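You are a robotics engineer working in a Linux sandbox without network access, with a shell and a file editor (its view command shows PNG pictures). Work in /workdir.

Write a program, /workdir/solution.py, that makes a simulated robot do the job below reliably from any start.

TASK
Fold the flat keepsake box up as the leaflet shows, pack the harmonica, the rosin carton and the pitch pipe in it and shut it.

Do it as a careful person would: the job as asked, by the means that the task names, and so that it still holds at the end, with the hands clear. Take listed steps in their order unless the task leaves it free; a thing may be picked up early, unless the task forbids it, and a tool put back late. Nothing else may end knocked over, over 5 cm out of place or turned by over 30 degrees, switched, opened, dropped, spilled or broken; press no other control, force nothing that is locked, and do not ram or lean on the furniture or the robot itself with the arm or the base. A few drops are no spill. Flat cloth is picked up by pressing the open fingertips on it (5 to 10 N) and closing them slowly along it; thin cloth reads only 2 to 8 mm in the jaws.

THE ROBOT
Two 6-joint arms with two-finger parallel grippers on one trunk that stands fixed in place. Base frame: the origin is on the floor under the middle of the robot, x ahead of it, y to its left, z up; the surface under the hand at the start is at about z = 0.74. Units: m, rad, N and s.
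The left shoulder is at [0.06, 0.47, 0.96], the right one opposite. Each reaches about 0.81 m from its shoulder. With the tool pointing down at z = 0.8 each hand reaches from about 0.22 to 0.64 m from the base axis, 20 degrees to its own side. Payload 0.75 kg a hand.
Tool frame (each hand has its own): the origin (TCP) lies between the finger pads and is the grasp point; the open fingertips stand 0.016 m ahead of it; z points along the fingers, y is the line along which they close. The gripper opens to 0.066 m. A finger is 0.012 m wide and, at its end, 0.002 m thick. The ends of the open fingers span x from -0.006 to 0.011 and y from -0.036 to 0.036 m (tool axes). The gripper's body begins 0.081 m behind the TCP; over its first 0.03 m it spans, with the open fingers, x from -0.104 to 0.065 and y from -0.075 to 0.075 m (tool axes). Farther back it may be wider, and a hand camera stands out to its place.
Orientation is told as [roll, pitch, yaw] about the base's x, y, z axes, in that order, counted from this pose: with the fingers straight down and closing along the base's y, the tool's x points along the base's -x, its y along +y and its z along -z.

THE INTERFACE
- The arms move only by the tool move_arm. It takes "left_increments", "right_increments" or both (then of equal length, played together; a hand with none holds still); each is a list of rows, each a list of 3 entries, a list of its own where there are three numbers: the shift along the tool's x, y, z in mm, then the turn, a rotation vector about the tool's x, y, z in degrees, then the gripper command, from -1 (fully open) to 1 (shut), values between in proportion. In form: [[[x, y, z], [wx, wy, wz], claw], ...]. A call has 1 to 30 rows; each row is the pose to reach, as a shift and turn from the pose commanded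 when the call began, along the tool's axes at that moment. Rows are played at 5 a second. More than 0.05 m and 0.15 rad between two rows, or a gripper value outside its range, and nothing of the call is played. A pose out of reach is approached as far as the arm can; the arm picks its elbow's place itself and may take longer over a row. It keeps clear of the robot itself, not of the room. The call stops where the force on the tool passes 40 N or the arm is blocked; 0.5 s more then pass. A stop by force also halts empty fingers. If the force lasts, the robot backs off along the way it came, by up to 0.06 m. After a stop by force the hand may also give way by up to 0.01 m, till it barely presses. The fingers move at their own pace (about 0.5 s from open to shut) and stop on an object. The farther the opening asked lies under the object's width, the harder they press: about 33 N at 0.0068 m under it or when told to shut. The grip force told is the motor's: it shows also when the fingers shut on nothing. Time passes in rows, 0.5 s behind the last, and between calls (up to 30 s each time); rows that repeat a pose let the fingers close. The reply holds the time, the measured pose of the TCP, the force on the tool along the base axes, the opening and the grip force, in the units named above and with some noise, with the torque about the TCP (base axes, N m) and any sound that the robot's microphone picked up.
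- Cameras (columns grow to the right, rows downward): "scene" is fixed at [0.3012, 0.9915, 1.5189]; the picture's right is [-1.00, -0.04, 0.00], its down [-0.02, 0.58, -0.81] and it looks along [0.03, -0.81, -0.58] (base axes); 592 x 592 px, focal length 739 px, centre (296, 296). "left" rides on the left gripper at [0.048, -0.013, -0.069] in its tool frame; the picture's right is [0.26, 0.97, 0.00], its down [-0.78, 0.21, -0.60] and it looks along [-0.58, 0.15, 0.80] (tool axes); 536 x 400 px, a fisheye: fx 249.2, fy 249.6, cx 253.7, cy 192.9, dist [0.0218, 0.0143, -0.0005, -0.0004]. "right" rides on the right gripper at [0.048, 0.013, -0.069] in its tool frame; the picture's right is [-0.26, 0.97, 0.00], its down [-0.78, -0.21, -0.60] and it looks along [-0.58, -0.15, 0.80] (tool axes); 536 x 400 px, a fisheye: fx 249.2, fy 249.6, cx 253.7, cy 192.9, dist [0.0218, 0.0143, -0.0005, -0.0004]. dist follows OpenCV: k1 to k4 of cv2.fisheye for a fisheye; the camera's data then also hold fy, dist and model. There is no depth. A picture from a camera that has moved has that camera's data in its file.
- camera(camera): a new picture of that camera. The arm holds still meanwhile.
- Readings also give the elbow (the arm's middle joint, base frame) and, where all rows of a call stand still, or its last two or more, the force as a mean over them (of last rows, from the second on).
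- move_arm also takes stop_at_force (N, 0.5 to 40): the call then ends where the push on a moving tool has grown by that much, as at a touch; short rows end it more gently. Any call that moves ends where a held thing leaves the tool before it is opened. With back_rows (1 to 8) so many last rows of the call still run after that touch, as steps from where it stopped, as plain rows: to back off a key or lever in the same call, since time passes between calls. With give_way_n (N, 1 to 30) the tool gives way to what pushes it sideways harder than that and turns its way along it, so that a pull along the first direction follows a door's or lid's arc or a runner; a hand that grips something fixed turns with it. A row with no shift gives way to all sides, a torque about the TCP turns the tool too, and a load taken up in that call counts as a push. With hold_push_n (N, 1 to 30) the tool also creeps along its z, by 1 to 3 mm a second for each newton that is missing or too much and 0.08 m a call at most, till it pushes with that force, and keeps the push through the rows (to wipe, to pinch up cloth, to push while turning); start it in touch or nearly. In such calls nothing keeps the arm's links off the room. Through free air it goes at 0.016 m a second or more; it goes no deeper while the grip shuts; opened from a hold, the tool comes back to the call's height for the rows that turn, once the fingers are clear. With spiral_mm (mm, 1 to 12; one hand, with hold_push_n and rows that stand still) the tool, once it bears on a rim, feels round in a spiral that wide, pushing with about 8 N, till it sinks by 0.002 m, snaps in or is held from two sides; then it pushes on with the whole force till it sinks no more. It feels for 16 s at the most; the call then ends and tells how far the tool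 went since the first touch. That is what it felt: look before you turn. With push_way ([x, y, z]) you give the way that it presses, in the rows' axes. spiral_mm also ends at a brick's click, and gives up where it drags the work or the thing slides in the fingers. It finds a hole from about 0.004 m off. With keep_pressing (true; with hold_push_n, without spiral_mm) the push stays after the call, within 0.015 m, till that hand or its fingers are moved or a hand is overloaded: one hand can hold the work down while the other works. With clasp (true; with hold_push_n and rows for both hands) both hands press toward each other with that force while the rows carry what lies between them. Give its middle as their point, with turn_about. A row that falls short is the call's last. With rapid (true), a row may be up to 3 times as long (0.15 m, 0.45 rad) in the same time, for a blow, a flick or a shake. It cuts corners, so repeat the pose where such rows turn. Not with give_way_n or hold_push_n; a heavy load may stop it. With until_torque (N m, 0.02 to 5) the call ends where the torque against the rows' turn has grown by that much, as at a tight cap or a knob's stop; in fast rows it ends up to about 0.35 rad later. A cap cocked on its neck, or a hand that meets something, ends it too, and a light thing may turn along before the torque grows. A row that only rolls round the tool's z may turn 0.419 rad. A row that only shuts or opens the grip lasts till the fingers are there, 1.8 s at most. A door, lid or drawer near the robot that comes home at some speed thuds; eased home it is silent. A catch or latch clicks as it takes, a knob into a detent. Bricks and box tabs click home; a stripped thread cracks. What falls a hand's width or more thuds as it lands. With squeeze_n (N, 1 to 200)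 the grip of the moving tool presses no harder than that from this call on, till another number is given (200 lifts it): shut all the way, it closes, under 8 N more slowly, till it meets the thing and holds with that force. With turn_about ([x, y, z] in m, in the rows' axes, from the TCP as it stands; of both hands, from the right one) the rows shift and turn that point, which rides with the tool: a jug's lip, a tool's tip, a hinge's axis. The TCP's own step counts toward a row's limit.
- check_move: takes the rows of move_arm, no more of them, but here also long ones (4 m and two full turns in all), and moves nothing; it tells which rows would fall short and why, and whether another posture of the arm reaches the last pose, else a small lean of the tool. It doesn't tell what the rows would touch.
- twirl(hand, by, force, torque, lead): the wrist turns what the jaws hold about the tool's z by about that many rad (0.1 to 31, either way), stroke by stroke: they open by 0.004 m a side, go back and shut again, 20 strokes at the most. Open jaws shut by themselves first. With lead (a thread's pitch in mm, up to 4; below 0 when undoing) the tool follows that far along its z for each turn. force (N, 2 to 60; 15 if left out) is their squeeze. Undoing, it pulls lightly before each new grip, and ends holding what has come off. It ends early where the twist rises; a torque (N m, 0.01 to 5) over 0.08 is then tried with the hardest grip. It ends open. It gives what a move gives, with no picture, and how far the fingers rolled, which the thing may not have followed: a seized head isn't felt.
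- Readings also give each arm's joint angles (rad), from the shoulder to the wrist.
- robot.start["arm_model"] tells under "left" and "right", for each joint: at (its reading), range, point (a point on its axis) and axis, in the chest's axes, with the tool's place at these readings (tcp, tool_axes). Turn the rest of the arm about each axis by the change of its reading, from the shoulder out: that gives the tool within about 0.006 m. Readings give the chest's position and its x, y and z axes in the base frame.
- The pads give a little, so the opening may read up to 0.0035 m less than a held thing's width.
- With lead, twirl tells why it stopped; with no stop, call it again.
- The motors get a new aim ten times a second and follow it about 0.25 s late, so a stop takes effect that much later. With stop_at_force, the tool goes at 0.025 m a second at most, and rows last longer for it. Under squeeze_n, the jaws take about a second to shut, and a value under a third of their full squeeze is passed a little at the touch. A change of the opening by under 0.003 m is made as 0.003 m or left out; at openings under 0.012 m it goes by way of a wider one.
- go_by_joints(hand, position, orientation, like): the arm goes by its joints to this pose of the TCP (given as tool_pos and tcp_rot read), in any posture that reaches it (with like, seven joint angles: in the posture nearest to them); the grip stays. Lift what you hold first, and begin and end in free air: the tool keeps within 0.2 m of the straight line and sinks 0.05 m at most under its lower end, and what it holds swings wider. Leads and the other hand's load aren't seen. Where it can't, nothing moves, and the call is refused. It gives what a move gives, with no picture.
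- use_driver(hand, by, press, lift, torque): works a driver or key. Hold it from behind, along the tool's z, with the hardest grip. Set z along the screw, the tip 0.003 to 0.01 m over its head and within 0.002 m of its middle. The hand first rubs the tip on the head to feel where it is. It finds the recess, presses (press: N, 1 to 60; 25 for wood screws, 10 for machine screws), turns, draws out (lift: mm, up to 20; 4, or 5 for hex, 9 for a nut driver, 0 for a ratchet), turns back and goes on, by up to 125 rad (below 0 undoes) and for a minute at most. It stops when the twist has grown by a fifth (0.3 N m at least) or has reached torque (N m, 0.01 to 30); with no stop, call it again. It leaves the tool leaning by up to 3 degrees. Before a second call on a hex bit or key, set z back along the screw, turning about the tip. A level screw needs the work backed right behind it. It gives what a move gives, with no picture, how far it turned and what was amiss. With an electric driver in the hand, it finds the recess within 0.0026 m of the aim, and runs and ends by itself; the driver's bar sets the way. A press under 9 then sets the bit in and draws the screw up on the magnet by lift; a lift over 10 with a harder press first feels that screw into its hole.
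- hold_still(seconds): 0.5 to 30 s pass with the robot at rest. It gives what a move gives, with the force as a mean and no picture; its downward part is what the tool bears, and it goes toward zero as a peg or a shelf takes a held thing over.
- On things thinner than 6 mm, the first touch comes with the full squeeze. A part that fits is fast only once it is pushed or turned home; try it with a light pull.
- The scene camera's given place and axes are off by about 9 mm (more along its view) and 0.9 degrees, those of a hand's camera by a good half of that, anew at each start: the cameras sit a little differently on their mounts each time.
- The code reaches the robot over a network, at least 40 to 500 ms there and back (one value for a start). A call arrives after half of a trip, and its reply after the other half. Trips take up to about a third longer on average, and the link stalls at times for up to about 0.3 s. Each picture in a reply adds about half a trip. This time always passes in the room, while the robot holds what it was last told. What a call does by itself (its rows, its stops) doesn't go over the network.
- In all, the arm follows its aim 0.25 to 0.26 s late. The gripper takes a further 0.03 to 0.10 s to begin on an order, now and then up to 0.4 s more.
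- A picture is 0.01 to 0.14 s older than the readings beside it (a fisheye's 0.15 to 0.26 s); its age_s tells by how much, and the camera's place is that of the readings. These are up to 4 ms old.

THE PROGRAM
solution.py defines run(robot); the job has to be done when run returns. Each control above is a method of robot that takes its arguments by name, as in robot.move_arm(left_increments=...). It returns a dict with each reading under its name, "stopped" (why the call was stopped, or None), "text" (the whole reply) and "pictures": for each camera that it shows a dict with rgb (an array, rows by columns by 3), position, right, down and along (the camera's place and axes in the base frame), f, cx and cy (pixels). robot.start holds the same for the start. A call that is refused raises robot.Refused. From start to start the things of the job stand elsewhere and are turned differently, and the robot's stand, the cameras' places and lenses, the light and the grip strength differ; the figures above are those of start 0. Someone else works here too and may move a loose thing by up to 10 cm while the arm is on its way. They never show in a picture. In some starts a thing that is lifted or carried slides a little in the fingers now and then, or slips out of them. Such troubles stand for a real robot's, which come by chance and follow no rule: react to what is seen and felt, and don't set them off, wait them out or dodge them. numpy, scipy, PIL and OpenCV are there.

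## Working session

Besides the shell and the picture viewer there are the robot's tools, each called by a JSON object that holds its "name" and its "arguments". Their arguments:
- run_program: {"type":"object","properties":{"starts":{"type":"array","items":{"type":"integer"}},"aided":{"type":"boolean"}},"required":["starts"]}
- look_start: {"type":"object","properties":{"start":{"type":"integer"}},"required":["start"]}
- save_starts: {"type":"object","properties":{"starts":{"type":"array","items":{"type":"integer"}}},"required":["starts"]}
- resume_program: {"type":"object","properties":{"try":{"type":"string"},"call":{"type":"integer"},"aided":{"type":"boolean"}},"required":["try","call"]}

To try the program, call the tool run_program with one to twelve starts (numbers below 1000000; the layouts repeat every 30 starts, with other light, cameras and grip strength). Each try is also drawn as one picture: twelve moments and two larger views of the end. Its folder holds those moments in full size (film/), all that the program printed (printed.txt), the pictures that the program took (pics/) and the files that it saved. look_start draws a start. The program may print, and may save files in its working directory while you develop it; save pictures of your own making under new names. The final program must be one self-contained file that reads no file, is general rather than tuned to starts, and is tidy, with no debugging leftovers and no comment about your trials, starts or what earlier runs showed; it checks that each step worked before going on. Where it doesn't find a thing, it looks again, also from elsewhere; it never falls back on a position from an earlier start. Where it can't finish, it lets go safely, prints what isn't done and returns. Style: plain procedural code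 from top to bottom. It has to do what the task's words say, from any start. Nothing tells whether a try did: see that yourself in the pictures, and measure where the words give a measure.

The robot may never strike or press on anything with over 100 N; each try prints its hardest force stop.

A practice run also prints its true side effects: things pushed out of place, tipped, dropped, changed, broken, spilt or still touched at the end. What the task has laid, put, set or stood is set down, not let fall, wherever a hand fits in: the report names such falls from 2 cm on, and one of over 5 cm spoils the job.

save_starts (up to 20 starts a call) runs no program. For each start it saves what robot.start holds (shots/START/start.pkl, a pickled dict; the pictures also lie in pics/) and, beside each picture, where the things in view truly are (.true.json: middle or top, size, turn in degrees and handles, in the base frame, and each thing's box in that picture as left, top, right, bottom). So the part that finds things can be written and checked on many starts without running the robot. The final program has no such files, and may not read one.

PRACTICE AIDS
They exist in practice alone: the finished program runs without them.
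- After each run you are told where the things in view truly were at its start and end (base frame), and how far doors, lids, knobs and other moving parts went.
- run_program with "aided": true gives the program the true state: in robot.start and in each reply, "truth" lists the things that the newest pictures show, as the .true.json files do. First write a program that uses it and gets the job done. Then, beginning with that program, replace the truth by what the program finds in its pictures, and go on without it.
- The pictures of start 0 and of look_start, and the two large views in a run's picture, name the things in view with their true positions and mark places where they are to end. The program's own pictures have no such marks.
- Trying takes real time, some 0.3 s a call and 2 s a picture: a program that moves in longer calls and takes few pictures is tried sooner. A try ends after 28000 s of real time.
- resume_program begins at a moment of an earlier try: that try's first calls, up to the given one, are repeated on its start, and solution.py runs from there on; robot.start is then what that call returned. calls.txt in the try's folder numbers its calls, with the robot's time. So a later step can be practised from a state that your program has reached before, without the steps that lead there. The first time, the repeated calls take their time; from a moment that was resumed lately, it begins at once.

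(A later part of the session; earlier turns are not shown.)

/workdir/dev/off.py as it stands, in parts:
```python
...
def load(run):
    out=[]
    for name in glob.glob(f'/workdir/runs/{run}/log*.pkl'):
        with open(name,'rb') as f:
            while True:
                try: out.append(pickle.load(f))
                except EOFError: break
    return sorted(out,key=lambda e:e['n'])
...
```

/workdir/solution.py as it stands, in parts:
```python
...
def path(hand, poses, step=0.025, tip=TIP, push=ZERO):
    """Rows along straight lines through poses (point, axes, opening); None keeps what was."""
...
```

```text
truly, parts that move: flat keepsake box right side turns from 90 (shut) to 0 (open) degrees: 0 at the start, 0 to 158.8 on the way, 89.6 at the end; flat keepsake box front wall turns from 90 (shut) to 0 (open) degrees: -0 at the start, -2.2 to 90.7 on the way, 89.4 at the end; flat keepsake box right front ear turns from 90 (shut) to 0 (open) degrees: -0 at the start, -70.8 to 105.1 on the way, 89.6 at the end; flat keepsake box wall top turns from 90 (shut) to 0 (open) degrees: -0 at the start, -0.1 to 93.6 on the way, 92.2 at the end; flat keepsake box inner wall turns from 90 (shut) to 0 (open) degrees: 0 at the start, 0 to 123.5 on the way, 87 at the end; flat keepsake box back wall turns from 90 (shut) to 0 (open) degrees: -0 at the start, -2 to 90.7 on the way, 90.6 at the end; flat keepsake box right back ear turns from 90 (shut) to 0 (open) degrees: 0 at the start, -70.8 to 172 on the way, 96.1 at the end; flat keepsake box left side turns from 90 (shut) to 0 (open) degrees: 0 at the start, 0 to 155.7 on the way, 89.4 at the end
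The box is folded, packed and shut.

start 224: the program ran to its end; ended at 2072 s after 1194 calls; force stops 3, the hardest at 44 N; side effects: none; picture: runs/097_start224/film.png
truly, at the start (base frame, m): flat keepsake box middle [0.288, -0.046, 0.741], turned -172.0 degrees; harmonica middle [0.395, 0.23, 0.749], turned 17.0 degrees; flat keepsake box inside top [0.288, -0.047, 0.743], turned -172.0 degrees; rosin carton middle [0.274, 0.344, 0.749], turned -95.0 degrees; pitch pipe middle [0.535, 0.23, 0.748], turned 86.0 degrees; flat keepsake box front wall middle [0.272, 0.076, 0.741], turned to -0.0 degrees (shut 90.0, open 0.0); flat keepsake box left side middle [0.404, -0.03, 0.741], turned to 0.0 degrees (shut 90.0, open 0.0); flat keepsake box right side middle [0.172, -0.061, 0.741], turned to 0.0 degrees (shut 90.0, open 0.0); flat keepsake box back wall middle [0.304, -0.167, 0.741], turned to -0.0 degrees (shut 90.0, open 0.0); flat keepsake box wall top middle [0.268, 0.104, 0.741], turned to -0.0 degrees (shut 90.0, open 0.0); flat keepsake box left front ear middle [0.388, 0.091, 0.741], turned to -0.0 degrees (shut 90.0, open 0.0); flat keepsake box right front ear middle [0.156, 0.06, 0.741], turned to -0.0 degrees (shut 90.0, open 0.0); flat keepsake box inner wall middle [0.264, 0.132, 0.741], turned to 0.0 degrees (shut 90.0, open 0.0); flat keepsake box left back ear middle [0.42, -0.151, 0.741], turned to 0.0 degrees (shut 90.0, open 0.0); flat keepsake box right back ear middle [0.188, -0.182, 0.741], turned to 0.0 degrees (shut 90.0, open 0.0); flat keepsake box lid middle [0.32, -0.283, 0.741], turned to 0.0 degrees (shut 90.0, open 0.0)
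truly, at the end (base frame, m): flat keepsake box middle [0.359, -0.034, 0.741], turned -167.0 degrees; flat keepsake box inside top [0.359, -0.035, 0.743], turned -167.0 degrees; flat keepsake box wall top middle [0.337, 0.057, 0.793], turned to 88.3 degrees (shut 90.0, open 0.0); flat keepsake box front wall middle [0.336, 0.061, 0.767], turned to 89.4 degrees (shut 90.0, open 0.0); flat keepsake box inner wall middle [0.338, 0.054, 0.768], turned to 90.9 degrees (shut 90.0, open 0.0); flat keepsake box lid flap middle [0.338, 0.051, 0.769], turned to 90.2 degrees (shut 90.0, open 0.0); flat keepsake box right back ear middle [0.318, -0.136, 0.767], turned to 96.5 degrees (shut 90.0, open 0.0); flat keepsake box back wall middle [0.381, -0.127, 0.767], turned to 90.6 degrees (shut 90.0, open 0.0); flat keepsake box lid middle [0.36, -0.038, 0.791], turned to 90.2 degrees (shut 90.0, open 0.0); flat keepsake box left lid wing middle [0.444, -0.015, 0.771], turned to 87.9 degrees (shut 90.0, open 0.0); flat keepsake box left side middle [0.448, -0.012, 0.767], turned to 89.4 degrees (shut 90.0, open 0.0); flat keepsake box right lid wing middle [0.273, -0.055, 0.771], turned to 87.9 degrees (shut 90.0, open 0.0); flat keepsake box right side middle [0.269, -0.055, 0.767], turned to 89.4 degrees (shut 90.0, open 0.0)
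truly, parts that move: flat keepsake box front wall turns from 90 (shut) to 0 (open) degrees: -0 at the start, -2.5 to 90.6 on the way, 89.4 at the end; flat keepsake box left side turns from 90 (shut) to 0 (open) degrees: 0 at the start, 0 to 158 on the way, 89.4 at the end; flat keepsake box right side turns from 90 (shut) to 0 (open) degrees: 0 at the start, 0 to 157.5 on the way, 89.4 at the end; flat keepsake box back wall turns from 90 (shut) to 0 (open) degrees: -0 at the start, -1.5 to 90.7 on the way, 90.6 at the end; flat keepsake box wall top turns from 90 (shut) to 0 (open) degrees: -0 at the start, -0.2 to 89.6 on the way, 88.3 at the end; flat keepsake box left front ear turns from 90 (shut) to 0 (open) degrees: -0 at the start, -71 to 104.2 on the way, 89.6 at the end; flat keepsake box right front ear turns from 90 (shut) to 0 (open) degrees: -0 at the start, -68 to 104.2 on the way, 89.6 at the end; flat keepsake box inner wall turns from 90 (shut) to 0 (open) degrees: 0 at the start, 0 to 121.8 on the way, 90.9 at the end
The box is folded, packed and shut.

start 225: the program ran to its end; ended at 2373 s after 1255 calls; force stops 3, the hardest at 40 N; side effects: none; picture: runs/097_start225/film.png
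truly, at the start (base frame, m): flat keepsake box middle [0.424, -0.114, 0.741], turned 160.0 degrees; harmonica middle [0.589, 0.117, 0.749], turned -17.0 degrees; flat keepsake box inside top [0.423, -0.115, 0.743], turned 160.0 degrees; rosin carton middle [0.301, 0.112, 0.749], turned -43.0 degrees; pitch pipe middle [0.475, 0.15, 0.748], turned -69.0 degrees; flat keepsake box right back ear middle [0.272, -0.189, 0.741], turned to 0.0 degrees (shut 90.0, open 0.0); flat keepsake box right front ear middle [0.355, 0.041, 0.741], turned to -0.0 degrees (shut 90.0, open 0.0); flat keepsake box right side middle [0.314, -0.074, 0.741], turned to 0.0 degrees (shut 90.0, open 0.0); flat keepsake box back wall middle [0.382, -0.229, 0.741], turned to -0.0 degrees (shut 90.0, open 0.0); flat keepsake box inner wall middle [0.485, 0.055, 0.741], turned to 0.0 degrees (shut 90.0, open 0.0); flat keepsake box wall top middle [0.475, 0.028, 0.741], turned to -0.0 degrees (shut 90.0, open 0.0); flat keepsake box front wall middle [0.465, 0.001, 0.741], turned to -0.0 degrees (shut 90.0, open 0.0); flat keepsake box right lid wing middle [0.241, -0.306, 0.741], turned to 0.0 degrees (shut 90.0, open 0.0); flat keepsake box lid middle [0.343, -0.339, 0.741], turned to 0.0 degrees (shut 90.0, open 0.0); flat keepsake box left back ear middle [0.493, -0.268, 0.741], turned to 0.0 degrees (shut 90.0, open 0.0); flat keepsake box left side middle [0.534, -0.154, 0.741], turned to 0.0 degrees (shut 90.0, open 0.0)
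truly, at the end (base frame, m): flat keepsake box middle [0.359, -0.041, 0.741], turned -166.0 degrees; flat keepsake box inside top [0.359, -0.043, 0.743], turned -166.0 degrees; flat keepsake box wall top middle [0.336, 0.049, 0.793], turned to 89.2 degrees (shut 90.0, open 0.0); flat keepsake box front wall middle [0.335, 0.053, 0.767], turned to 89.4 degrees (shut 90.0, open 0.0); flat keepsake box inner wall middle [0.337, 0.046, 0.767], turned to 90.0 degrees (shut 90.0, open 0.0); flat keepsake box lid flap middle [0.338, 0.043, 0.769], turned to 90.1 degrees (shut 90.0, open 0.0); flat keepsake box right back ear middle [0.32, -0.145, 0.767], turned to 94.8 degrees (shut 90.0, open 0.0); flat keepsake box back wall middle [0.383, -0.135, 0.767], turned to 90.6 degrees (shut 90.0, open 0.0); flat keepsake box lid middle [0.36, -0.045, 0.791], turned to 90.3 degrees (shut 90.0, open 0.0); box leaflet middle [0.673, -0.341, 0.873], turned -89.0 degrees; flat keepsake box left lid wing middle [0.444, -0.021, 0.771], turned to 87.9 degrees (shut 90.0, open 0.0); flat keepsake box left side middle [0.448, -0.018, 0.767], turned to 89.4 degrees (shut 90.0, open 0.0); flat keepsake box right lid wing middle [0.274, -0.064, 0.771], turned to 87.9 degrees (shut 90.0, open 0.0); flat keepsake box right side middle [0.27, -0.064, 0.767], turned to 89.4 degrees (shut 90.0, open 0.0)
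truly, parts that move: flat keepsake box right back ear turns from 90 (shut) to 0 (open) degrees: 0 at the start, -65.1 to 172 on the way, 94.8 at the end; flat keepsake box right front ear turns from 90 (shut) to 0 (open) degrees: -0 at the start, -65.1 to 104.1 on the way, 89.6 at the end; flat keepsake box right side turns from 90 (shut) to 0 (open) degrees: 0 at the start, 0 to 156.1 on the way, 89.4 at the end; flat keepsake box back wall turns from 90 (shut) to 0 (open) degrees: -0 at the start, -2.1 to 90.6 on the way, 90.6 at the end; flat keepsake box inner wall turns from 90 (shut) to 0 (open) degrees: 0 at the start, -0.5 to 123.9 on the way, 90 at the end; flat keepsake box wall top turns from 90 (shut) to 0 (open) degrees: -0 at the start, -0.1 to 90.5 on the way, 89.2 at the end; flat keepsake box front wall turns from 90 (shut) to 0 (open) degrees: -0 at the start, -1.7 to 90.7 on the way, 89.4 at the end; flat keepsake box right lid wing turns from 90 (shut) to 0 (open) degrees: 0 at the start, 0 to 110.3 on the way, 87.9 at the end
The box is folded, packed and shut.

start 226: the program ran to its end; ended at 2306 s after 1265 calls; force stops 3, the hardest at 40 N; side effects: none; picture: runs/097_start226/film.png
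truly, at the start (base frame, m): flat keepsake box middle [0.344, -0.028, 0.741], turned -164.0 degrees; harmonica middle [0.583, 0.277, 0.749], turned -21.0 degrees; flat keepsake box inside top [0.345, -0.029, 0.743], turned -164.0 degrees; rosin carton middle [0.47, 0.33, 0.749], turned 22.0 degrees; pitch pipe middle [0.325, 0.27, 0.748], turned -123.0 degrees; flat keepsake box right side middle [0.231, -0.059, 0.741], turned to 0.0 degrees (shut 90.0, open 0.0); flat keepsake box front wall middle [0.311, 0.09, 0.741], turned to -0.0 degrees (shut 90.0, open 0.0); flat keepsake box right front ear middle [0.198, 0.059, 0.741], turned to -0.0 degrees (shut 90.0, open 0.0); flat keepsake box wall top middle [0.303, 0.118, 0.741], turned to -0.0 degrees (shut 90.0, open 0.0); flat keepsake box left front ear middle [0.424, 0.122, 0.741], turned to -0.0 degrees (shut 90.0, open 0.0); flat keepsake box inner wall middle [0.295, 0.145, 0.741], turned to 0.0 degrees (shut 90.0, open 0.0); flat keepsake box left side middle [0.457, 0.004, 0.741], turned to 0.0 degrees (shut 90.0, open 0.0); flat keepsake box back wall middle [0.377, -0.145, 0.741], turned to -0.0 degrees (shut 90.0, open 0.0); flat keepsake box right back ear middle [0.264, -0.177, 0.741], turned to 0.0 degrees (shut 90.0, open 0.0); flat keepsake box left back ear middle [0.49, -0.113, 0.741], turned to 0.0 degrees (shut 90.0, open 0.0); flat keepsake box lid middle [0.409, -0.258, 0.741], turned to 0.0 degrees (shut 90.0, open 0.0)
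truly, at the end (base frame, m): flat keepsake box middle [0.362, -0.038, 0.741], turned -166.0 degrees; flat keepsake box inside top [0.363, -0.04, 0.743], turned -166.0 degrees; flat keepsake box wall top middle [0.34, 0.053, 0.793], turned to 89.6 degrees (shut 90.0, open 0.0); flat keepsake box front wall middle [0.34, 0.056, 0.767], turned to 89.4 degrees (shut 90.0, open 0.0); flat keepsake box inner wall middle [0.341, 0.049, 0.767], turned to 89.6 degrees (shut 90.0, open 0.0); flat keepsake box lid flap middle [0.342, 0.046, 0.77], turned to 90.5 degrees (shut 90.0, open 0.0); flat keepsake box right back ear middle [0.322, -0.141, 0.767], turned to 96.8 degrees (shut 90.0, open 0.0); flat keepsake box back wall middle [0.385, -0.132, 0.767], turned to 90.6 degrees (shut 90.0, open 0.0); flat keepsake box lid middle [0.363, -0.043, 0.792], turned to 89.8 degrees (shut 90.0, open 0.0); flat keepsake box left lid wing middle [0.448, -0.019, 0.772], turned to 87.8 degrees (shut 90.0, open 0.0); flat keepsake box left side middle [0.451, -0.017, 0.767], turned to 89.3 degrees (shut 90.0, open 0.0); flat keepsake box right lid wing middle [0.277, -0.06, 0.772], turned to 87.8 degrees (shut 90.0, open 0.0); flat keepsake box right side middle [0.273, -0.06, 0.767], turned to 89.3 degrees (shut 90.0, open 0.0)
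truly, parts that move: flat keepsake box right side turns from 90 (shut) to 0 (open) degrees: 0 at the start, 0 to 155.6 on the way, 89.3 at the end; flat keepsake box front wall turns from 90 (shut) to 0 (open) degrees: -0 at the start, -3.2 to 90.6 on the way, 89.4 at the end; flat keepsake box right front ear turns from 90 (shut) to 0 (open) degrees: -0 at the start, -62.6 to 104.3 on the way, 89.6 at the end; flat keepsake box wall top turns from 90 (shut) to 0 (open) degrees: -0 at the start, -0.1 to 90.9 on the way, 89.6 at the end; flat keepsake box left front ear turns from 90 (shut) to 0 (open) degrees: -0 at the start, -68 to 103.9 on the way, 89.6 at the end; flat keepsake box inner wall turns from 90 (shut) to 0 (open) degrees: 0 at the start, 0 to 122.1 on the way, 89.6 at the end; flat keepsake box left side turns from 90 (shut) to 0 (open) degrees: 0 at the start, 0 to 157.3 on the way, 89.3 at the end; flat keepsake box back wall turns from 90 (shut) to 0 (open) degrees: -0 at the start, -1.5 to 90.7 on the way, 90.6 at the end
The box is folded, packed and shut.

start 227: the program ran to its end; ended at 2203 s after 1259 calls; force stops 4, the hardest at 40 N; side effects: none; picture: runs/097_start227/film.png
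truly, at the start (base frame, m): flat keepsake box middle [0.303, -0.132, 0.741], turned 165.0 degrees; harmonica middle [0.401, 0.163, 0.749], turned 164.0 degrees; flat keepsake box inside top [0.303, -0.133, 0.743], turned 165.0 degrees; rosin carton middle [0.275, 0.132, 0.749], turned -49.0 degrees; pitch pipe middle [0.276, 0.237, 0.748], turned 131.0 degrees; flat keepsake box front wall middle [0.335, -0.014, 0.741], turned to -0.0 degrees (shut 90.0, open 0.0); flat keepsake box left side middle [0.416, -0.162, 0.741], turned to 0.0 degrees (shut 90.0, open 0.0); flat keepsake box wall top middle [0.342, 0.014, 0.741], turned to -0.0 degrees (shut 90.0, open 0.0); flat keepsake box inner wall middle [0.35, 0.042, 0.741], turned to 0.0 degrees (shut 90.0, open 0.0); flat keepsake box left front ear middle [0.448, -0.044, 0.741], turned to -0.0 degrees (shut 90.0, open 0.0); flat keepsake box right side middle [0.19, -0.101, 0.741], turned to 0.0 degrees (shut 90.0, open 0.0); flat keepsake box back wall middle [0.271, -0.25, 0.741], turned to -0.0 degrees (shut 90.0, open 0.0); flat keepsake box right front ear middle [0.222, 0.017, 0.741], turned to -0.0 degrees (shut 90.0, open 0.0); flat keepsake box left back ear middle [0.385, -0.28, 0.741], turned to 0.0 degrees (shut 90.0, open 0.0); flat keepsake box right back ear middle [0.159, -0.219, 0.741], turned to 0.0 degrees (shut 90.0, open 0.0); flat keepsake box lid middle [0.241, -0.363, 0.741], turned to 0.0 degrees (shut 90.0, open 0.0)
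truly, at the end (base frame, m): flat keepsake box middle [0.36, -0.043, 0.741], turned -166.0 degrees; flat keepsake box inside top [0.361, -0.045, 0.743], turned -166.0 degrees; flat keepsake box wall top middle [0.337, 0.047, 0.793], turned to 89.8 degrees (shut 90.0, open 0.0); flat keepsake box front wall middle [0.336, 0.051, 0.767], turned to 89.4 degrees (shut 90.0, open 0.0); flat keepsake box inner wall middle [0.338, 0.044, 0.767], turned to 89.4 degrees (shut 90.0, open 0.0); flat keepsake box lid flap middle [0.339, 0.041, 0.769], turned to 90.1 degrees (shut 90.0, open 0.0); flat keepsake box right back ear middle [0.322, -0.147, 0.767], turned to 94.7 degrees (shut 90.0, open 0.0); flat keepsake box back wall middle [0.384, -0.136, 0.767], turned to 90.6 degrees (shut 90.0, open 0.0); flat keepsake box lid middle [0.361, -0.047, 0.791], turned to 90.2 degrees (shut 90.0, open 0.0); flat keepsake box left lid wing middle [0.446, -0.022, 0.771], turned to 87.9 degrees (shut 90.0, open 0.0); flat keepsake box left side middle [0.449, -0.02, 0.767], turned to 89.3 degrees (shut 90.0, open 0.0); flat keepsake box right lid wing middle [0.276, -0.066, 0.771], turned to 87.9 degrees (shut 90.0, open 0.0); flat keepsake box right side middle [0.271, -0.066, 0.767], turned to 89.4 degrees (shut 90.0, open 0.0)
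truly, parts that move: flat keepsake box front wall turns from 90 (shut) to 0 (open) degrees: -0 at the start, -1.7 to 90.8 on the way, 89.4 at the end; flat keepsake box left side turns from 90 (shut) to 0 (open) degrees: 0 at the start, 0 to 157.7 on the way, 89.3 at the end; flat keepsake box wall top turns from 90 (shut) to 0 (open) degrees: -0 at the start, -0.1 to 91 on the way, 89.8 at the end; flat keepsake box inner wall turns from 90 (shut) to 0 (open) degrees: 0 at the start, 0 to 122.6 on the way, 89.4 at the end; flat keepsake box left front ear turns from 90 (shut) to 0 (open) degrees: -0 at the start, -69.7 to 104.3 on the way, 89.6 at the end; flat keepsake box right side turns from 90 (shut) to 0 (open) degrees: 0 at the start, 0 to 162.2 on the way, 89.4 at the end; flat keepsake box back wall turns from 90 (shut) to 0 (open) degrees: -0 at the start, -1.4 to 90.6 on the way, 90.6 at the end; flat keepsake box right front ear turns from 90 (shut) to 0 (open) degrees: -0 at the start, -78.8 to 105.3 on the way, 89.6 at the end
The box is folded, packed and shut.

start 228: the program ran to its end; ended at 2185 s after 1196 calls; force stops 1, the hardest at 40 N; side effects: none; picture: runs/097_start228/film.png
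truly, at the start (base frame, m): flat keepsake box middle [0.431, -0.128, 0.741], turned -159.0 degrees; harmonica middle [0.535, 0.369, 0.749], turned 29.0 degrees; flat keepsake box inside top [0.432, -0.13, 0.743], turned -159.0 degrees; rosin carton middle [0.407, 0.137, 0.749], turned -97.0 degrees; pitch pipe middle [0.45, 0.216, 0.748], turned -113.0 degrees; flat keepsake box right side middle [0.322, -0.171, 0.741], turned to 0.0 degrees (shut 90.0, open 0.0); flat keepsake box right front ear middle [0.278, -0.057, 0.741], turned to -0.0 degrees (shut 90.0, open 0.0); flat keepsake box front wall middle [0.386, -0.014, 0.741], turned to -0.0 degrees (shut 90.0, open 0.0); flat keepsake box wall top middle [0.376, 0.013, 0.741], turned to -0.0 degrees (shut 90.0, open 0.0); flat keepsake box right back ear middle [0.367, -0.284, 0.741], turned to 0.0 degrees (shut 90.0, open 0.0); flat keepsake box inner wall middle [0.366, 0.039, 0.741], turned to 0.0 degrees (shut 90.0, open 0.0); flat keepsake box back wall middle [0.476, -0.242, 0.741], turned to -0.0 degrees (shut 90.0, open 0.0); flat keepsake box left side middle [0.54, -0.085, 0.741], turned to 0.0 degrees (shut 90.0, open 0.0); flat keepsake box left front ear middle [0.495, 0.029, 0.741], turned to -0.0 degrees (shut 90.0, open 0.0); flat keepsake box left back ear middle [0.585, -0.199, 0.741], turned to 0.0 degrees (shut 90.0, open 0.0); flat keepsake box right lid wing middle [0.42, -0.393, 0.741], turned to 0.0 degrees (shut 90.0, open 0.0)
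truly, at the end (base frame, m): flat keepsake box middle [0.366, -0.041, 0.741], turned -167.0 degrees; flat keepsake box inside top [0.367, -0.043, 0.743], turned -167.0 degrees; flat keepsake box wall top middle [0.346, 0.05, 0.793], turned to 88.1 degrees (shut 90.0, open 0.0); flat keepsake box front wall middle [0.345, 0.053, 0.767], turned to 89.4 degrees (shut 90.0, open 0.0); flat keepsake box lid flap middle [0.347, 0.043, 0.771], turned to 90.9 degrees (shut 90.0, open 0.0); flat keepsake box inner wall middle [0.347, 0.046, 0.768], turned to 91.0 degrees (shut 90.0, open 0.0); flat keepsake box right back ear middle [0.324, -0.143, 0.767], turned to 95.9 degrees (shut 90.0, open 0.0); flat keepsake box back wall middle [0.387, -0.135, 0.767], turned to 90.6 degrees (shut 90.0, open 0.0); flat keepsake box lid middle [0.367, -0.045, 0.793], turned to 89.4 degrees (shut 90.0, open 0.0); flat keepsake box left lid wing middle [0.452, -0.023, 0.772], turned to 87.8 degrees (shut 90.0, open 0.0); flat keepsake box left side middle [0.456, -0.021, 0.767], turned to 89.2 degrees (shut 90.0, open 0.0); flat keepsake box right lid wing middle [0.281, -0.061, 0.772], turned to 87.8 degrees (shut 90.0, open 0.0); flat keepsake box right side middle [0.277, -0.061, 0.767], turned to 89.2 degrees (shut 90.0, open 0.0)
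truly, parts that move: flat keepsake box right side turns from 90 (shut) to 0 (open) degrees: 0 at the start, 0 to 156.1 on the way, 89.2 at the end; flat keepsake box right front ear turns from 90 (shut) to 0 (open) degrees: -0 at the start, -64.9 to 103.7 on the way, 89.6 at the end; flat keepsake box front wall turns from 90 (shut) to 0 (open) degrees: -0 at the start, -2.8 to 90.6 on the way, 89.4 at the end; flat keepsake box wall top turns from 90 (shut) to 0 (open) degrees: -0 at the start, -0.1 to 89.6 on the way, 88.1 at the end; flat keepsake box right back ear turns from 90 (shut) to 0 (open) degrees: 0 at the start, -64.8 to 172 on the way, 95.9 at the end; flat keepsake box inner wall turns from 90 (shut) to 0 (open) degrees: 0 at the start, 0 to 125 on the way, 91 at the end; flat keepsake box back wall turns from 90 (shut) to 0 (open) degrees: -0 at the start, -0.9 to 90.6 on the way, 90.6 at the end; flat keepsake box left side turns from 90 (shut) to 0 (open) degrees: 0 at the start, 0 to 161.4 on the way, 89.2 at the end
The box is folded, packed and shut.

start 229: the program ran to its end; ended at 2652 s after 1440 calls; force stops 9, the hardest at 41 N; side effects: none; picture: runs/097_start229/film.png
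truly, at the start (base frame, m): flat keepsake box middle [0.386, -0.026, 0.741], turned 179.0 degrees; harmonica middle [0.341, 0.387, 0.749], turned -59.0 degrees; flat keepsake box inside top [0.386, -0.027, 0.743], turned 179.0 degrees; rosin carton middle [0.276, 0.246, 0.749], turned -162.0 degrees; pitch pipe middle [0.443, 0.278, 0.748], turned 76.0 degrees; flat keepsake box right side middle [0.269, -0.023, 0.741], turned to 0.0 degrees (shut 90.0, open 0.0); flat keepsake box right front ear middle [0.272, 0.1, 0.741], turned to -0.0 degrees (shut 90.0, open 0.0); flat keepsake box front wall middle [0.389, 0.097, 0.741], turned to -0.0 degrees (shut 90.0, open 0.0); flat keepsake box wall top middle [0.39, 0.125, 0.741], turned to -0.0 degrees (shut 90.0, open 0.0); flat keepsake box inner wall middle [0.39, 0.154, 0.741], turned to 0.0 degrees (shut 90.0, open 0.0); flat keepsake box right back ear middle [0.266, -0.144, 0.741], turned to 0.0 degrees (shut 90.0, open 0.0); flat keepsake box back wall middle [0.383, -0.148, 0.741], turned to -0.0 degrees (shut 90.0, open 0.0); flat keepsake box left side middle [0.503, -0.029, 0.741], turned to 0.0 degrees (shut 90.0, open 0.0); flat keepsake box left front ear middle [0.506, 0.094, 0.741], turned to -0.0 degrees (shut 90.0, open 0.0); flat keepsake box left back ear middle [0.5, -0.15, 0.741], turned to 0.0 degrees (shut 90.0, open 0.0); flat keepsake box right lid wing middle [0.272, -0.265, 0.741], turned to 0.0 degrees (shut 90.0, open 0.0)
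truly, at the end (base frame, m): flat keepsake box middle [0.357, -0.039, 0.741], turned -165.0 degrees; flat keepsake box inside top [0.357, -0.041, 0.743], turned -165.0 degrees; flat keepsake box wall top middle [0.332, 0.051, 0.793], turned to 89.5 degrees (shut 90.0, open 0.0); flat keepsake box front wall middle [0.331, 0.054, 0.767], turned to 89.4 degrees (shut 90.0, open 0.0); flat keepsake box lid flap middle [0.334, 0.044, 0.771], turned to 90.8 degrees (shut 90.0, open 0.0); flat keepsake box inner wall middle [0.333, 0.047, 0.767], turned to 89.7 degrees (shut 90.0, open 0.0); flat keepsake box right back ear middle [0.319, -0.143, 0.767], turned to 95.1 degrees (shut 90.0, open 0.0); flat keepsake box back wall middle [0.382, -0.132, 0.767], turned to 90.6 degrees (shut 90.0, open 0.0); flat keepsake box lid middle [0.358, -0.043, 0.792], turned to 89.5 degrees (shut 90.0, open 0.0); flat keepsake box left lid wing middle [0.441, -0.017, 0.772], turned to 87.8 degrees (shut 90.0, open 0.0); flat keepsake box left side middle [0.445, -0.015, 0.767], turned to 89.2 degrees (shut 90.0, open 0.0); flat keepsake box right lid wing middle [0.272, -0.063, 0.772], turned to 87.8 degrees (shut 90.0, open 0.0); flat keepsake box right side middle [0.268, -0.063, 0.767], turned to 89.2 degrees (shut 90.0, open 0.0)
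truly, parts that move: flat keepsake box right side turns from 90 (shut) to 0 (open) degrees: 0 at the start, 0 to 154.8 on the way, 89.2 at the end; flat keepsake box right front ear turns from 90 (shut) to 0 (open) degrees: -0 at the start, -57 to 103.3 on the way, 89.6 at the end; flat keepsake box front wall turns from 90 (shut) to 0 (open) degrees: -0 at the start, -1.9 to 90.8 on the way, 89.4 at the end; flat keepsake box wall top turns from 90 (shut) to 0 (open) degrees: -0 at the start, -0.1 to 90.5 on the way, 89.5 at the end; flat keepsake box inner wall turns from 90 (shut) to 0 (open) degrees: 0 at the start, 0 to 125 on the way, 89.7 at the end; flat keepsake box right back ear turns from 90 (shut) to 0 (open) degrees: 0 at the start, -57 to 172 on the way, 95.1 at the end; flat keepsake box back wall turns from 90 (shut) to 0 (open) degrees: -0 at the start, -1.6 to 90.6 on the way, 90.6 at the end; flat keepsake box left side turns from 90 (shut) to 0 (open) degrees: 0 at the start, 0 to 150.1 on the way, 89.2 at the end
The box is folded, packed and shut.

start 230: the program ran to its end; ended at 2028 s after 1166 calls; force stops 2, the hardest at 40 N; side effects: none; picture: runs/097_start230/film.png
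truly, at the start (base frame, m): flat keepsake box middle [0.345, -0.132, 0.741], turned -178.0 degrees; harmonica middle [0.336, 0.293, 0.749], turned 157.0 degrees; flat keepsake box inside top [0.345, -0.133, 0.743], turned -178.0 degrees; rosin carton middle [0.303, 0.185, 0.749], turned -155.0 degrees; pitch pipe middle [0.423, 0.197, 0.748], turned -152.0 degrees; flat keepsake box front wall middle [0.341, -0.009, 0.741], turned to -0.0 degrees (shut 90.0, open 0.0); flat keepsake box right front ear middle [0.224, -0.013, 0.741], turned to -0.0 degrees (shut 90.0, open 0.0); flat keepsake box right side middle [0.228, -0.136, 0.741], turned to 0.0 degrees (shut 90.0, open 0.0); flat keepsake box wall top middle [0.34, 0.019, 0.741], turned to -0.0 degrees (shut 90.0, open 0.0); flat keepsake box inner wall middle [0.338, 0.048, 0.741], turned to 0.0 degrees (shut 90.0, open 0.0); flat keepsake box left front ear middle [0.457, -0.005, 0.741], turned to -0.0 degrees (shut 90.0, open 0.0); flat keepsake box left side middle [0.462, -0.127, 0.741], turned to 0.0 degrees (shut 90.0, open 0.0); flat keepsake box back wall middle [0.349, -0.254, 0.741], turned to -0.0 degrees (shut 90.0, open 0.0); flat keepsake box right back ear middle [0.232, -0.258, 0.741], turned to 0.0 degrees (shut 90.0, open 0.0); flat keepsake box left back ear middle [0.466, -0.249, 0.741], turned to 0.0 degrees (shut 90.0, open 0.0); box leaflet middle [0.641, -0.034, 0.873], turned -84.0 degrees
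truly, at the end (base frame, m): flat keepsake box middle [0.363, -0.04, 0.741], turned -165.0 degrees; flat keepsake box inside top [0.363, -0.042, 0.743], turned -165.0 degrees; flat keepsake box wall top middle [0.338, 0.05, 0.792], turned to 91.9 degrees (shut 90.0, open 0.0); flat keepsake box front wall middle [0.338, 0.053, 0.767], turned to 89.4 degrees (shut 90.0, open 0.0); flat keepsake box inner wall middle [0.339, 0.046, 0.767], turned to 87.3 degrees (shut 90.0, open 0.0); flat keepsake box lid flap middle [0.34, 0.043, 0.768], turned to 90.5 degrees (shut 90.0, open 0.0); flat keepsake box back wall middle [0.388, -0.133, 0.767], turned to 90.5 degrees (shut 90.0, open 0.0); flat keepsake box lid middle [0.364, -0.045, 0.791], turned to 90.5 degrees (shut 90.0, open 0.0); flat keepsake box left lid wing middle [0.448, -0.019, 0.771], turned to 87.9 degrees (shut 90.0, open 0.0); flat keepsake box left side middle [0.451, -0.017, 0.767], turned to 89.4 degrees (shut 90.0, open 0.0); flat keepsake box right lid wing middle [0.278, -0.065, 0.771], turned to 87.9 degrees (shut 90.0, open 0.0); flat keepsake box right side middle [0.274, -0.064, 0.767], turned to 89.6 degrees (shut 90.0, open 0.0)
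truly, parts that move: flat keepsake box front wall turns from 90 (shut) to 0 (open) degrees: -0 at the start, -2.2 to 90.7 on the way, 89.4 at the end; flat keepsake box right front ear turns from 90 (shut) to 0 (open) degrees: -0 at the start, -54.8 to 104.4 on the way, 89.6 at the end; flat keepsake box right side turns from 90 (shut) to 0 (open) degrees: 0 at the start, 0 to 153.8 on the way, 89.6 at the end; flat keepsake box wall top turns from 90 (shut) to 0 (open) degrees: -0 at the start, -0.1 to 93 on the way, 91.9 at the end; flat keepsake box inner wall turns from 90 (shut) to 0 (open) degrees: 0 at the start, 0 to 124.1 on the way, 87.3 at the end; flat keepsake box left front ear turns from 90 (shut) to 0 (open) degrees: -0 at the start, -59.7 to 104 on the way, 89.6 at the end; flat keepsake box left side turns from 90 (shut) to 0 (open) degrees: 0 at the start, 0 to 155.3 on the way, 89.4 at the end; flat keepsake box back wall turns from 90 (shut) to 0 (open) degrees: -0 at the start, -2.1 to 90.7 on the way, 90.5 at the end
The box is folded, packed and shut.

start 231: the program ran to its end; ended at 2105 s after 1193 calls; force stops 2, the hardest at 41 N; side effects: none; picture: runs/097_start231/film.png
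truly, at the start (base frame, m): flat keepsake box middle [0.378, -0.195, 0.741], turned 167.0 degrees; harmonica middle [0.524, 0.074, 0.749], turned -80.0 degrees; flat keepsake box inside top [0.377, -0.196, 0.743], turned 167.0 degrees; rosin carton middle [0.402, 0.077, 0.749], turned 16.0 degrees; pitch pipe middle [0.302, 0.169, 0.748], turned -115.0 degrees; flat keepsake box back wall middle [0.351, -0.314, 0.741], turned to -0.0 degrees (shut 90.0, open 0.0); flat keepsake box left back ear middle [0.465, -0.339, 0.741], turned to 0.0 degrees (shut 90.0, open 0.0); flat keepsake box left side middle [0.492, -0.221, 0.741], turned to 0.0 degrees (shut 90.0, open 0.0); flat keepsake box right back ear middle [0.237, -0.288, 0.741], turned to 0.0 degrees (shut 90.0, open 0.0); flat keepsake box right side middle [0.263, -0.169, 0.741], turned to 0.0 degrees (shut 90.0, open 0.0); flat keepsake box lid middle [0.325, -0.428, 0.741], turned to 0.0 degrees (shut 90.0, open 0.0); flat keepsake box front wall middle [0.405, -0.076, 0.741], turned to -0.0 degrees (shut 90.0, open 0.0); flat keepsake box left lid wing middle [0.428, -0.455, 0.741], turned to 0.0 degrees (shut 90.0, open 0.0); flat keepsake box left front ear middle [0.519, -0.101, 0.741], turned to -0.0 degrees (shut 90.0, open 0.0); flat keepsake box right lid wing middle [0.22, -0.408, 0.741], turned to 0.0 degrees (shut 90.0, open 0.0); flat keepsake box wall top middle [0.411, -0.047, 0.741], turned to -0.0 degrees (shut 90.0, open 0.0)
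truly, at the end (base frame, m): flat keepsake box middle [0.357, -0.036, 0.741], turned -165.0 degrees; flat keepsake box inside top [0.358, -0.037, 0.743], turned -165.0 degrees; flat keepsake box wall top middle [0.333, 0.055, 0.793], turned to 88.9 degrees (shut 90.0, open 0.0); flat keepsake box front wall middle [0.332, 0.058, 0.767], turned to 89.4 degrees (shut 90.0, open 0.0); flat keepsake box inner wall middle [0.334, 0.051, 0.768], turned to 90.3 degrees (shut 90.0, open 0.0); flat keepsake box lid flap middle [0.334, 0.048, 0.77], turned to 90.4 degrees (shut 90.0, open 0.0); flat keepsake box right back ear middle [0.32, -0.139, 0.767], turned to 96.6 degrees (shut 90.0, open 0.0); flat keepsake box back wall middle [0.383, -0.129, 0.767], turned to 90.6 degrees (shut 90.0, open 0.0); flat keepsake box lid middle [0.358, -0.04, 0.792], turned to 89.9 degrees (shut 90.0, open 0.0); flat keepsake box left lid wing middle [0.442, -0.014, 0.772], turned to 87.8 degrees (shut 90.0, open 0.0); flat keepsake box left side middle [0.446, -0.012, 0.767], turned to 89.3 degrees (shut 90.0, open 0.0); flat keepsake box right lid wing middle [0.273, -0.06, 0.772], turned to 87.9 degrees (shut 90.0, open 0.0); flat keepsake box right side middle [0.269, -0.06, 0.767], turned to 89.3 degrees (shut 90.0, open 0.0); box leaflet middle [0.691, -0.328, 0.873], turned -91.0 degrees
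truly, parts that move: flat keepsake box back wall turns from 90 (shut) to 0 (open) degrees: -0 at the start, -1.5 to 90.6 on the way, 90.6 at the end; flat keepsake box left back ear turns from 90 (shut) to 0 (open) degrees: 0 at the start, -48.9 to 172 on the way, 94.6 at the end; flat keepsake box left side turns from 90 (shut) to 0 (open) degrees: 0 at the start, 0 to 152.8 on the way, 89.3 at the end; flat keepsake box right back ear turns from 90 (shut) to 0 (open) degrees: 0 at the start, -71.8 to 172 on the way, 96.6 at the end; flat keepsake box right side turns from 90 (shut) to 0 (open) degrees: 0 at the start, 0 to 158.5 on the way, 89.3 at the end; flat keepsake box lid turns from 90 (shut) to 0 (open) degrees: 0 at the start, -1.7 to 89.9 on the way, 89.9 at the end; flat keepsake box front wall turns from 90 (shut) to 0 (open) degrees: -0 at the start, -2.3 to 90.6 on the way, 89.4 at the end; flat keepsake box left lid wing turns from 90 (shut) to 0 (open) degrees: 0 at the start, 0 to 118.4 on the way, 87.8 at the end
The box is folded, packed and shut.

start 232: the program ran to its end; ended at 2078 s after 1206 calls; force stops 2, the hardest at 40 N; side effects: none; picture: runs/097_start232/film.png
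truly, at the start (base frame, m): flat keepsake box middle [0.427, -0.186, 0.741], turned 148.0 degrees; harmonica middle [0.624, 0.111, 0.749], turned -133.0 degrees; flat keepsake box inside top [0.426, -0.187, 0.743], turned 148.0 degrees; rosin carton middle [0.331, 0.089, 0.749], turned 40.0 degrees; pitch pipe middle [0.343, 0.27, 0.748], turned 142.0 degrees; flat keepsake box right front ear middle [0.394, -0.02, 0.741], turned to -0.0 degrees (shut 90.0, open 0.0); flat keepsake box right side middle [0.328, -0.123, 0.741], turned to 0.0 degrees (shut 90.0, open 0.0); flat keepsake box right back ear middle [0.263, -0.226, 0.741], turned to 0.0 degrees (shut 90.0, open 0.0); flat keepsake box back wall middle [0.362, -0.289, 0.741], turned to -0.0 degrees (shut 90.0, open 0.0); flat keepsake box inner wall middle [0.523, -0.034, 0.741], turned to -0.0 degrees (shut 90.0, open 0.0); flat keepsake box wall top middle [0.508, -0.058, 0.741], turned to -0.0 degrees (shut 90.0, open 0.0); flat keepsake box front wall middle [0.492, -0.082, 0.741], turned to -0.0 degrees (shut 90.0, open 0.0); flat keepsake box right lid wing middle [0.207, -0.334, 0.741], turned to 0.0 degrees (shut 90.0, open 0.0); flat keepsake box left side middle [0.526, -0.248, 0.741], turned to 0.0 degrees (shut 90.0, open 0.0); flat keepsake box lid middle [0.3, -0.388, 0.741], turned to 0.0 degrees (shut 90.0, open 0.0); flat keepsake box left back ear middle [0.461, -0.351, 0.741], turned to 0.0 degrees (shut 90.0, open 0.0)
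truly, at the end (base frame, m): flat keepsake box middle [0.357, -0.032, 0.741], turned -165.0 degrees; flat keepsake box inside top [0.357, -0.034, 0.743], turned -165.0 degrees; flat keepsake box wall top middle [0.332, 0.058, 0.793], turned to 90.2 degrees (shut 90.0, open 0.0); flat keepsake box front wall middle [0.331, 0.061, 0.767], turned to 89.4 degrees (shut 90.0, open 0.0); flat keepsake box inner wall middle [0.333, 0.054, 0.767], turned to 89.0 degrees (shut 90.0, open 0.0); flat keepsake box lid flap middle [0.334, 0.051, 0.767], turned to 89.5 degrees (shut 90.0, open 0.0); flat keepsake box right back ear middle [0.32, -0.136, 0.767], turned to 95.0 degrees (shut 90.0, open 0.0); flat keepsake box back wall middle [0.382, -0.125, 0.767], turned to 90.6 degrees (shut 90.0, open 0.0); flat keepsake box lid middle [0.358, -0.037, 0.79], turned to 90.9 degrees (shut 90.0, open 0.0); flat keepsake box left lid wing middle [0.442, -0.011, 0.77], turned to 87.9 degrees (shut 90.0, open 0.0); flat keepsake box left side middle [0.445, -0.008, 0.767], turned to 89.5 degrees (shut 90.0, open 0.0); flat keepsake box right lid wing middle [0.273, -0.057, 0.77], turned to 87.9 degrees (shut 90.0, open 0.0); flat keepsake box right side middle [0.268, -0.056, 0.767], turned to 89.5 degrees (shut 90.0, open 0.0)
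truly, parts that move: flat keepsake box right front ear turns from 90 (shut) to 0 (open) degrees: -0 at the start, -69.9 to 104.2 on the way, 89.6 at the end; flat keepsake box right side turns from 90 (shut) to 0 (open) degrees: 0 at the start, 0 to 158.3 on the way, 89.5 at the end; flat keepsake box right back ear turns from 90 (shut) to 0 (open) degrees: 0 at the start, -69.8 to 172 on the way, 95 at the end; flat keepsake box back wall turns from 90 (shut) to 0 (open) degrees: -0 at the start, -1.5 to 90.7 on the way, 90.6 at the end; flat keepsake box inner wall turns from 90 (shut) to 0 (open) degrees: -0 at the start, -0 to 122.7 on the way, 89 at the end; flat keepsake box wall top turns from 90 (shut) to 0 (open) degrees: -0 at the start, -0.2 to 90.2 on the way, 90.2 at the end; flat keepsake box front wall turns from 90 (shut) to 0 (open) degrees: -0 at the start, -3.3 to 90.6 on the way, 89.4 at the end; flat keepsake box right lid wing turns from 90 (shut) to 0 (open) degrees: 0 at the start, 0 to 118.9 on the way, 87.9 at the end
The box is folded, packed and shut.
```

```bash
cd /workdir; python3 dev/verify.py 097; cat runs/097_*/printed.txt | sort | uniq -c; for d in runs/097_*; do cmp $d/solution.py solution.py; done; cat dev/verify.py; cat dev/odd.py | head -20
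```

```text
     12 The box is folded, packed and shut.
import sys,glob,os,cv2,numpy as np
run=sys.argv[1]; tiles=[]
for d in sorted(glob.glob(f'/workdir/runs/{run}_start*'),key=lambda d:int(d.split('start')[1])):
    left=sorted(glob.glob(d+'/pics/*_left.png'),key=lambda f:int(os.path.basename(f).split('_')[0]))
    a=cv2.imread(left[-3])[::-1,::-1]; a=np.clip(a.astype(float)*110/a[100:300,130:400].mean(),0,255).astype(np.uint8)[60:400,70:470]
    b=cv2.imread(sorted(glob.glob(d+'/film/*.png'))[-1]); b=cv2.resize(b,(592,592))[130:570,60:500]
    t=np.hstack([cv2.resize(a,(259,220),interpolation=cv2.INTER_AREA),cv2.resize(b,(220,220),interpolation=cv2.INTER_AREA)]).copy()
    cv2.putText(t,d.split('start')[1],(5,18),0,0.6,(0,255,0),2); tiles.append(t)
tiles+=[tiles[0]*0]*(-len(tiles)%3)
cv2.imwrite('/workdir/v/a.png',np.vstack([np.hstack(tiles[i:i+3]) for i in range(0,len(tiles),3)]))
import sys,glob,re
for d in sorted(glob.glob('runs/%s_*'%sys.argv[1])):
    out=[];cur=[];t0=0
    for l in open(d+'/notes.txt'):
        m=re.match(r'\[(\d+) (\d+)s .*CHECKPOINT (\w+)',l)
        if m:
            t=int(m.group(2)); out.append('%s%d%s'%(m.group(3)[:5],t-t0,'{'+' '.join(cur[:7])+('+%d'%(len(cur)-7) if len(cur)>7 else '')+'}' if cur else '')); cur=[];t0=t; continue
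        m=re.match(r'\s+ODD (\d+) (.*)',l)
        if m:
            s=m.group(2); k='F' if 'force on the tool' in s else 'B' if 'blocked' in s else 'R' if 'out of reach' in s else '' if 'held thing' in s or ('click' in s and 'thud' not in s) else 'T' if 'thud' in s else '?'
            if k: cur.append(k+('l' if 'left hand' in s else '')+m.group(1))
        if 'SLIP' in l: cur.append('s')
        if l.startswith('RuntimeError'): cur.append('ERR')
    print(d[9:],' '.join(out),('END{'+' '.join(cur[:7])+'}') if cur else '')
```

View /workdir/v/a.png

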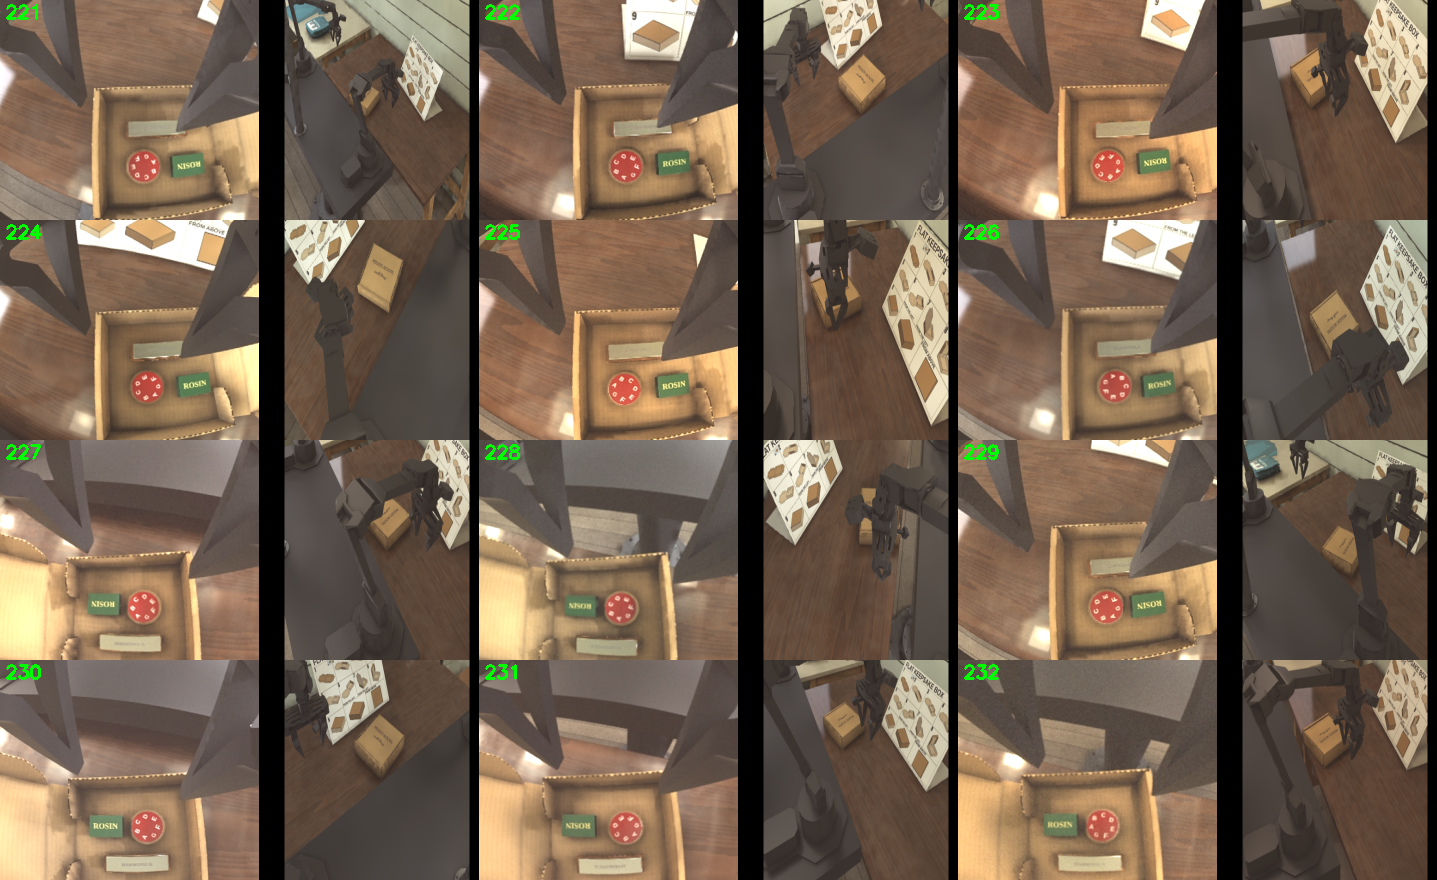

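```bash
cd /workdir; python3 - <<'E'
import glob,json,os,cv2,numpy as np
tiles=[]
for d in sorted(glob.glob('runs/097_start*')):
    P=sorted(((int(os.path.basename(f).split('_')[0]),f,json.load(open(f))) for f in glob.glob(d+'/pics/*_left.json')+glob.glob(d+'/pics/*_right.json')),key=lambda x:x[0])
    low=[(n,f,j) for n,f,j in P if j['position'][2]<0.905 and j['position'][1]>-0.05 and n>40 and j['along'][2]<-0.5]
    print(d[-3:],' '.join('%d%s(%.2f,%.2f)'%(n,'r' if 'right' in f else '',*j['position'][:2]) for n,f,j in low))
E
grep -n -i -E "start [0-9]|trial|debug|note\(|open\(|pickle|truth" solution.py | head; python3 -m py_compile solution.py && echo ok
```

```text
221 60(0.40,0.06) 63(0.40,0.06) 67(0.40,0.06) 1243(0.53,0.18) 1270(0.41,0.18) 1297(0.53,0.30)
222 61(0.24,0.05) 64(0.24,0.05) 68(0.24,0.05) 1129(0.48,0.13) 1154(0.40,0.33) 1182(0.23,0.36)
223 60(0.38,0.01) 63(0.38,0.01) 67(0.38,0.01) 128(0.47,0.09) 1104(0.39,0.19) 1131(0.48,0.28) 1157(0.31,0.19)
224 58(0.28,0.08) 61(0.28,0.08) 65(0.28,0.08) 1118(0.41,0.26) 1146(0.29,0.32) 1171(0.47,0.25)
225 59(0.44,0.05) 63(0.44,0.05) 66(0.44,0.05) 125(0.33,0.11) 1179(0.61,0.13) 1206(0.36,0.16) 1232(0.50,0.16)
226 59(0.31,0.09) 62(0.31,0.09) 66(0.31,0.09) 1170(0.52,0.29) 1195(0.49,0.35) 1224(0.35,0.27)
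227 58(0.32,0.01) 61(0.33,0.01) 65(0.33,0.01) 1167(0.42,0.17) 1195(0.22,0.17) 1221(0.23,0.28) 1236(0.28,0.27)
228 59(0.39,0.03) 62(0.39,0.03) 66(0.39,0.03) 1078(0.54,0.39) 1106(0.42,0.12) 1132(0.38,0.24) 1172(0.52,0.27)
229 59(0.39,0.09) 63(0.39,0.09) 66(0.39,0.09) 1371(0.35,0.37) 1397(0.22,0.21) 1422(0.38,0.30)
230 59(0.34,0.02) 62(0.34,0.02) 66(0.34,0.02) 1089(0.36,0.30) 1116(0.25,0.15) 1142(0.45,0.20)
231 58(0.39,-0.01) 61(0.39,-0.01) 65(0.39,-0.01) 124(0.42,0.09) 153(0.39,0.15) 1117(0.54,0.05) 1144(0.35,0.28) 1169(0.33,0.16)
232 122(0.33,0.06) 1129(0.52,0.20) 1155(0.44,0.24) 1181(0.37,0.27)
ok
```

```bash
cd /workdir; python3 - <<'E'
import glob,json,os,cv2,numpy as np
rows=[]
for s,lo,hi in ((227,1215,1250),(228,1126,1186)):
    d=f'runs/097_start{s}'
    P=[p for p in sorted((int(os.path.basename(f).split('_')[0]),f) for f in glob.glob(d+'/pics/*_left.png')) if lo<=p[0]<=hi]
    print(s,[p[0] for p in P]); ims=[]
    for n,f in P:
        a=cv2.imread(f); a=np.clip(a*(100/a.mean())*0.8,0,255).astype(np.uint8); a=cv2.resize(a,(268,200),interpolation=cv2.INTER_AREA); cv2.putText(a,f'{s}:{n}',(4,16),0,0.5,(0,255,0),2); ims.append(a)
    ims+=[ims[0]*0]*(-len(ims)%6); rows+=[np.hstack(ims[i:i+6]) for i in range(0,len(ims),6)]
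cv2.imwrite('v/a.png',np.vstack(rows))
E
for s in 227 228; do n=$(wc -l < runs/097_start$s/calls.txt); awk -v n=$n 'NR>n-150 && NR<n-55 {printf "%s", ($4=="camera")?"C":"."}' runs/097_start$s/calls.txt; echo; done
```

```text
227 [1218, 1221, 1224, 1227, 1230, 1233, 1236, 1250]
228 [1129, 1132, 1141, 1144, 1147, 1150, 1153, 1156, 1159, 1162, 1165, 1168, 1172]
...C..C..C...C..C............C..C..C...C..C..C..C..C..C..C............C..C..C...C..C..C.......
.....C..C..C..C..C........C..C..C..C..C..C..C..C..C..C...C.............C..C..C...C..C..C......
```

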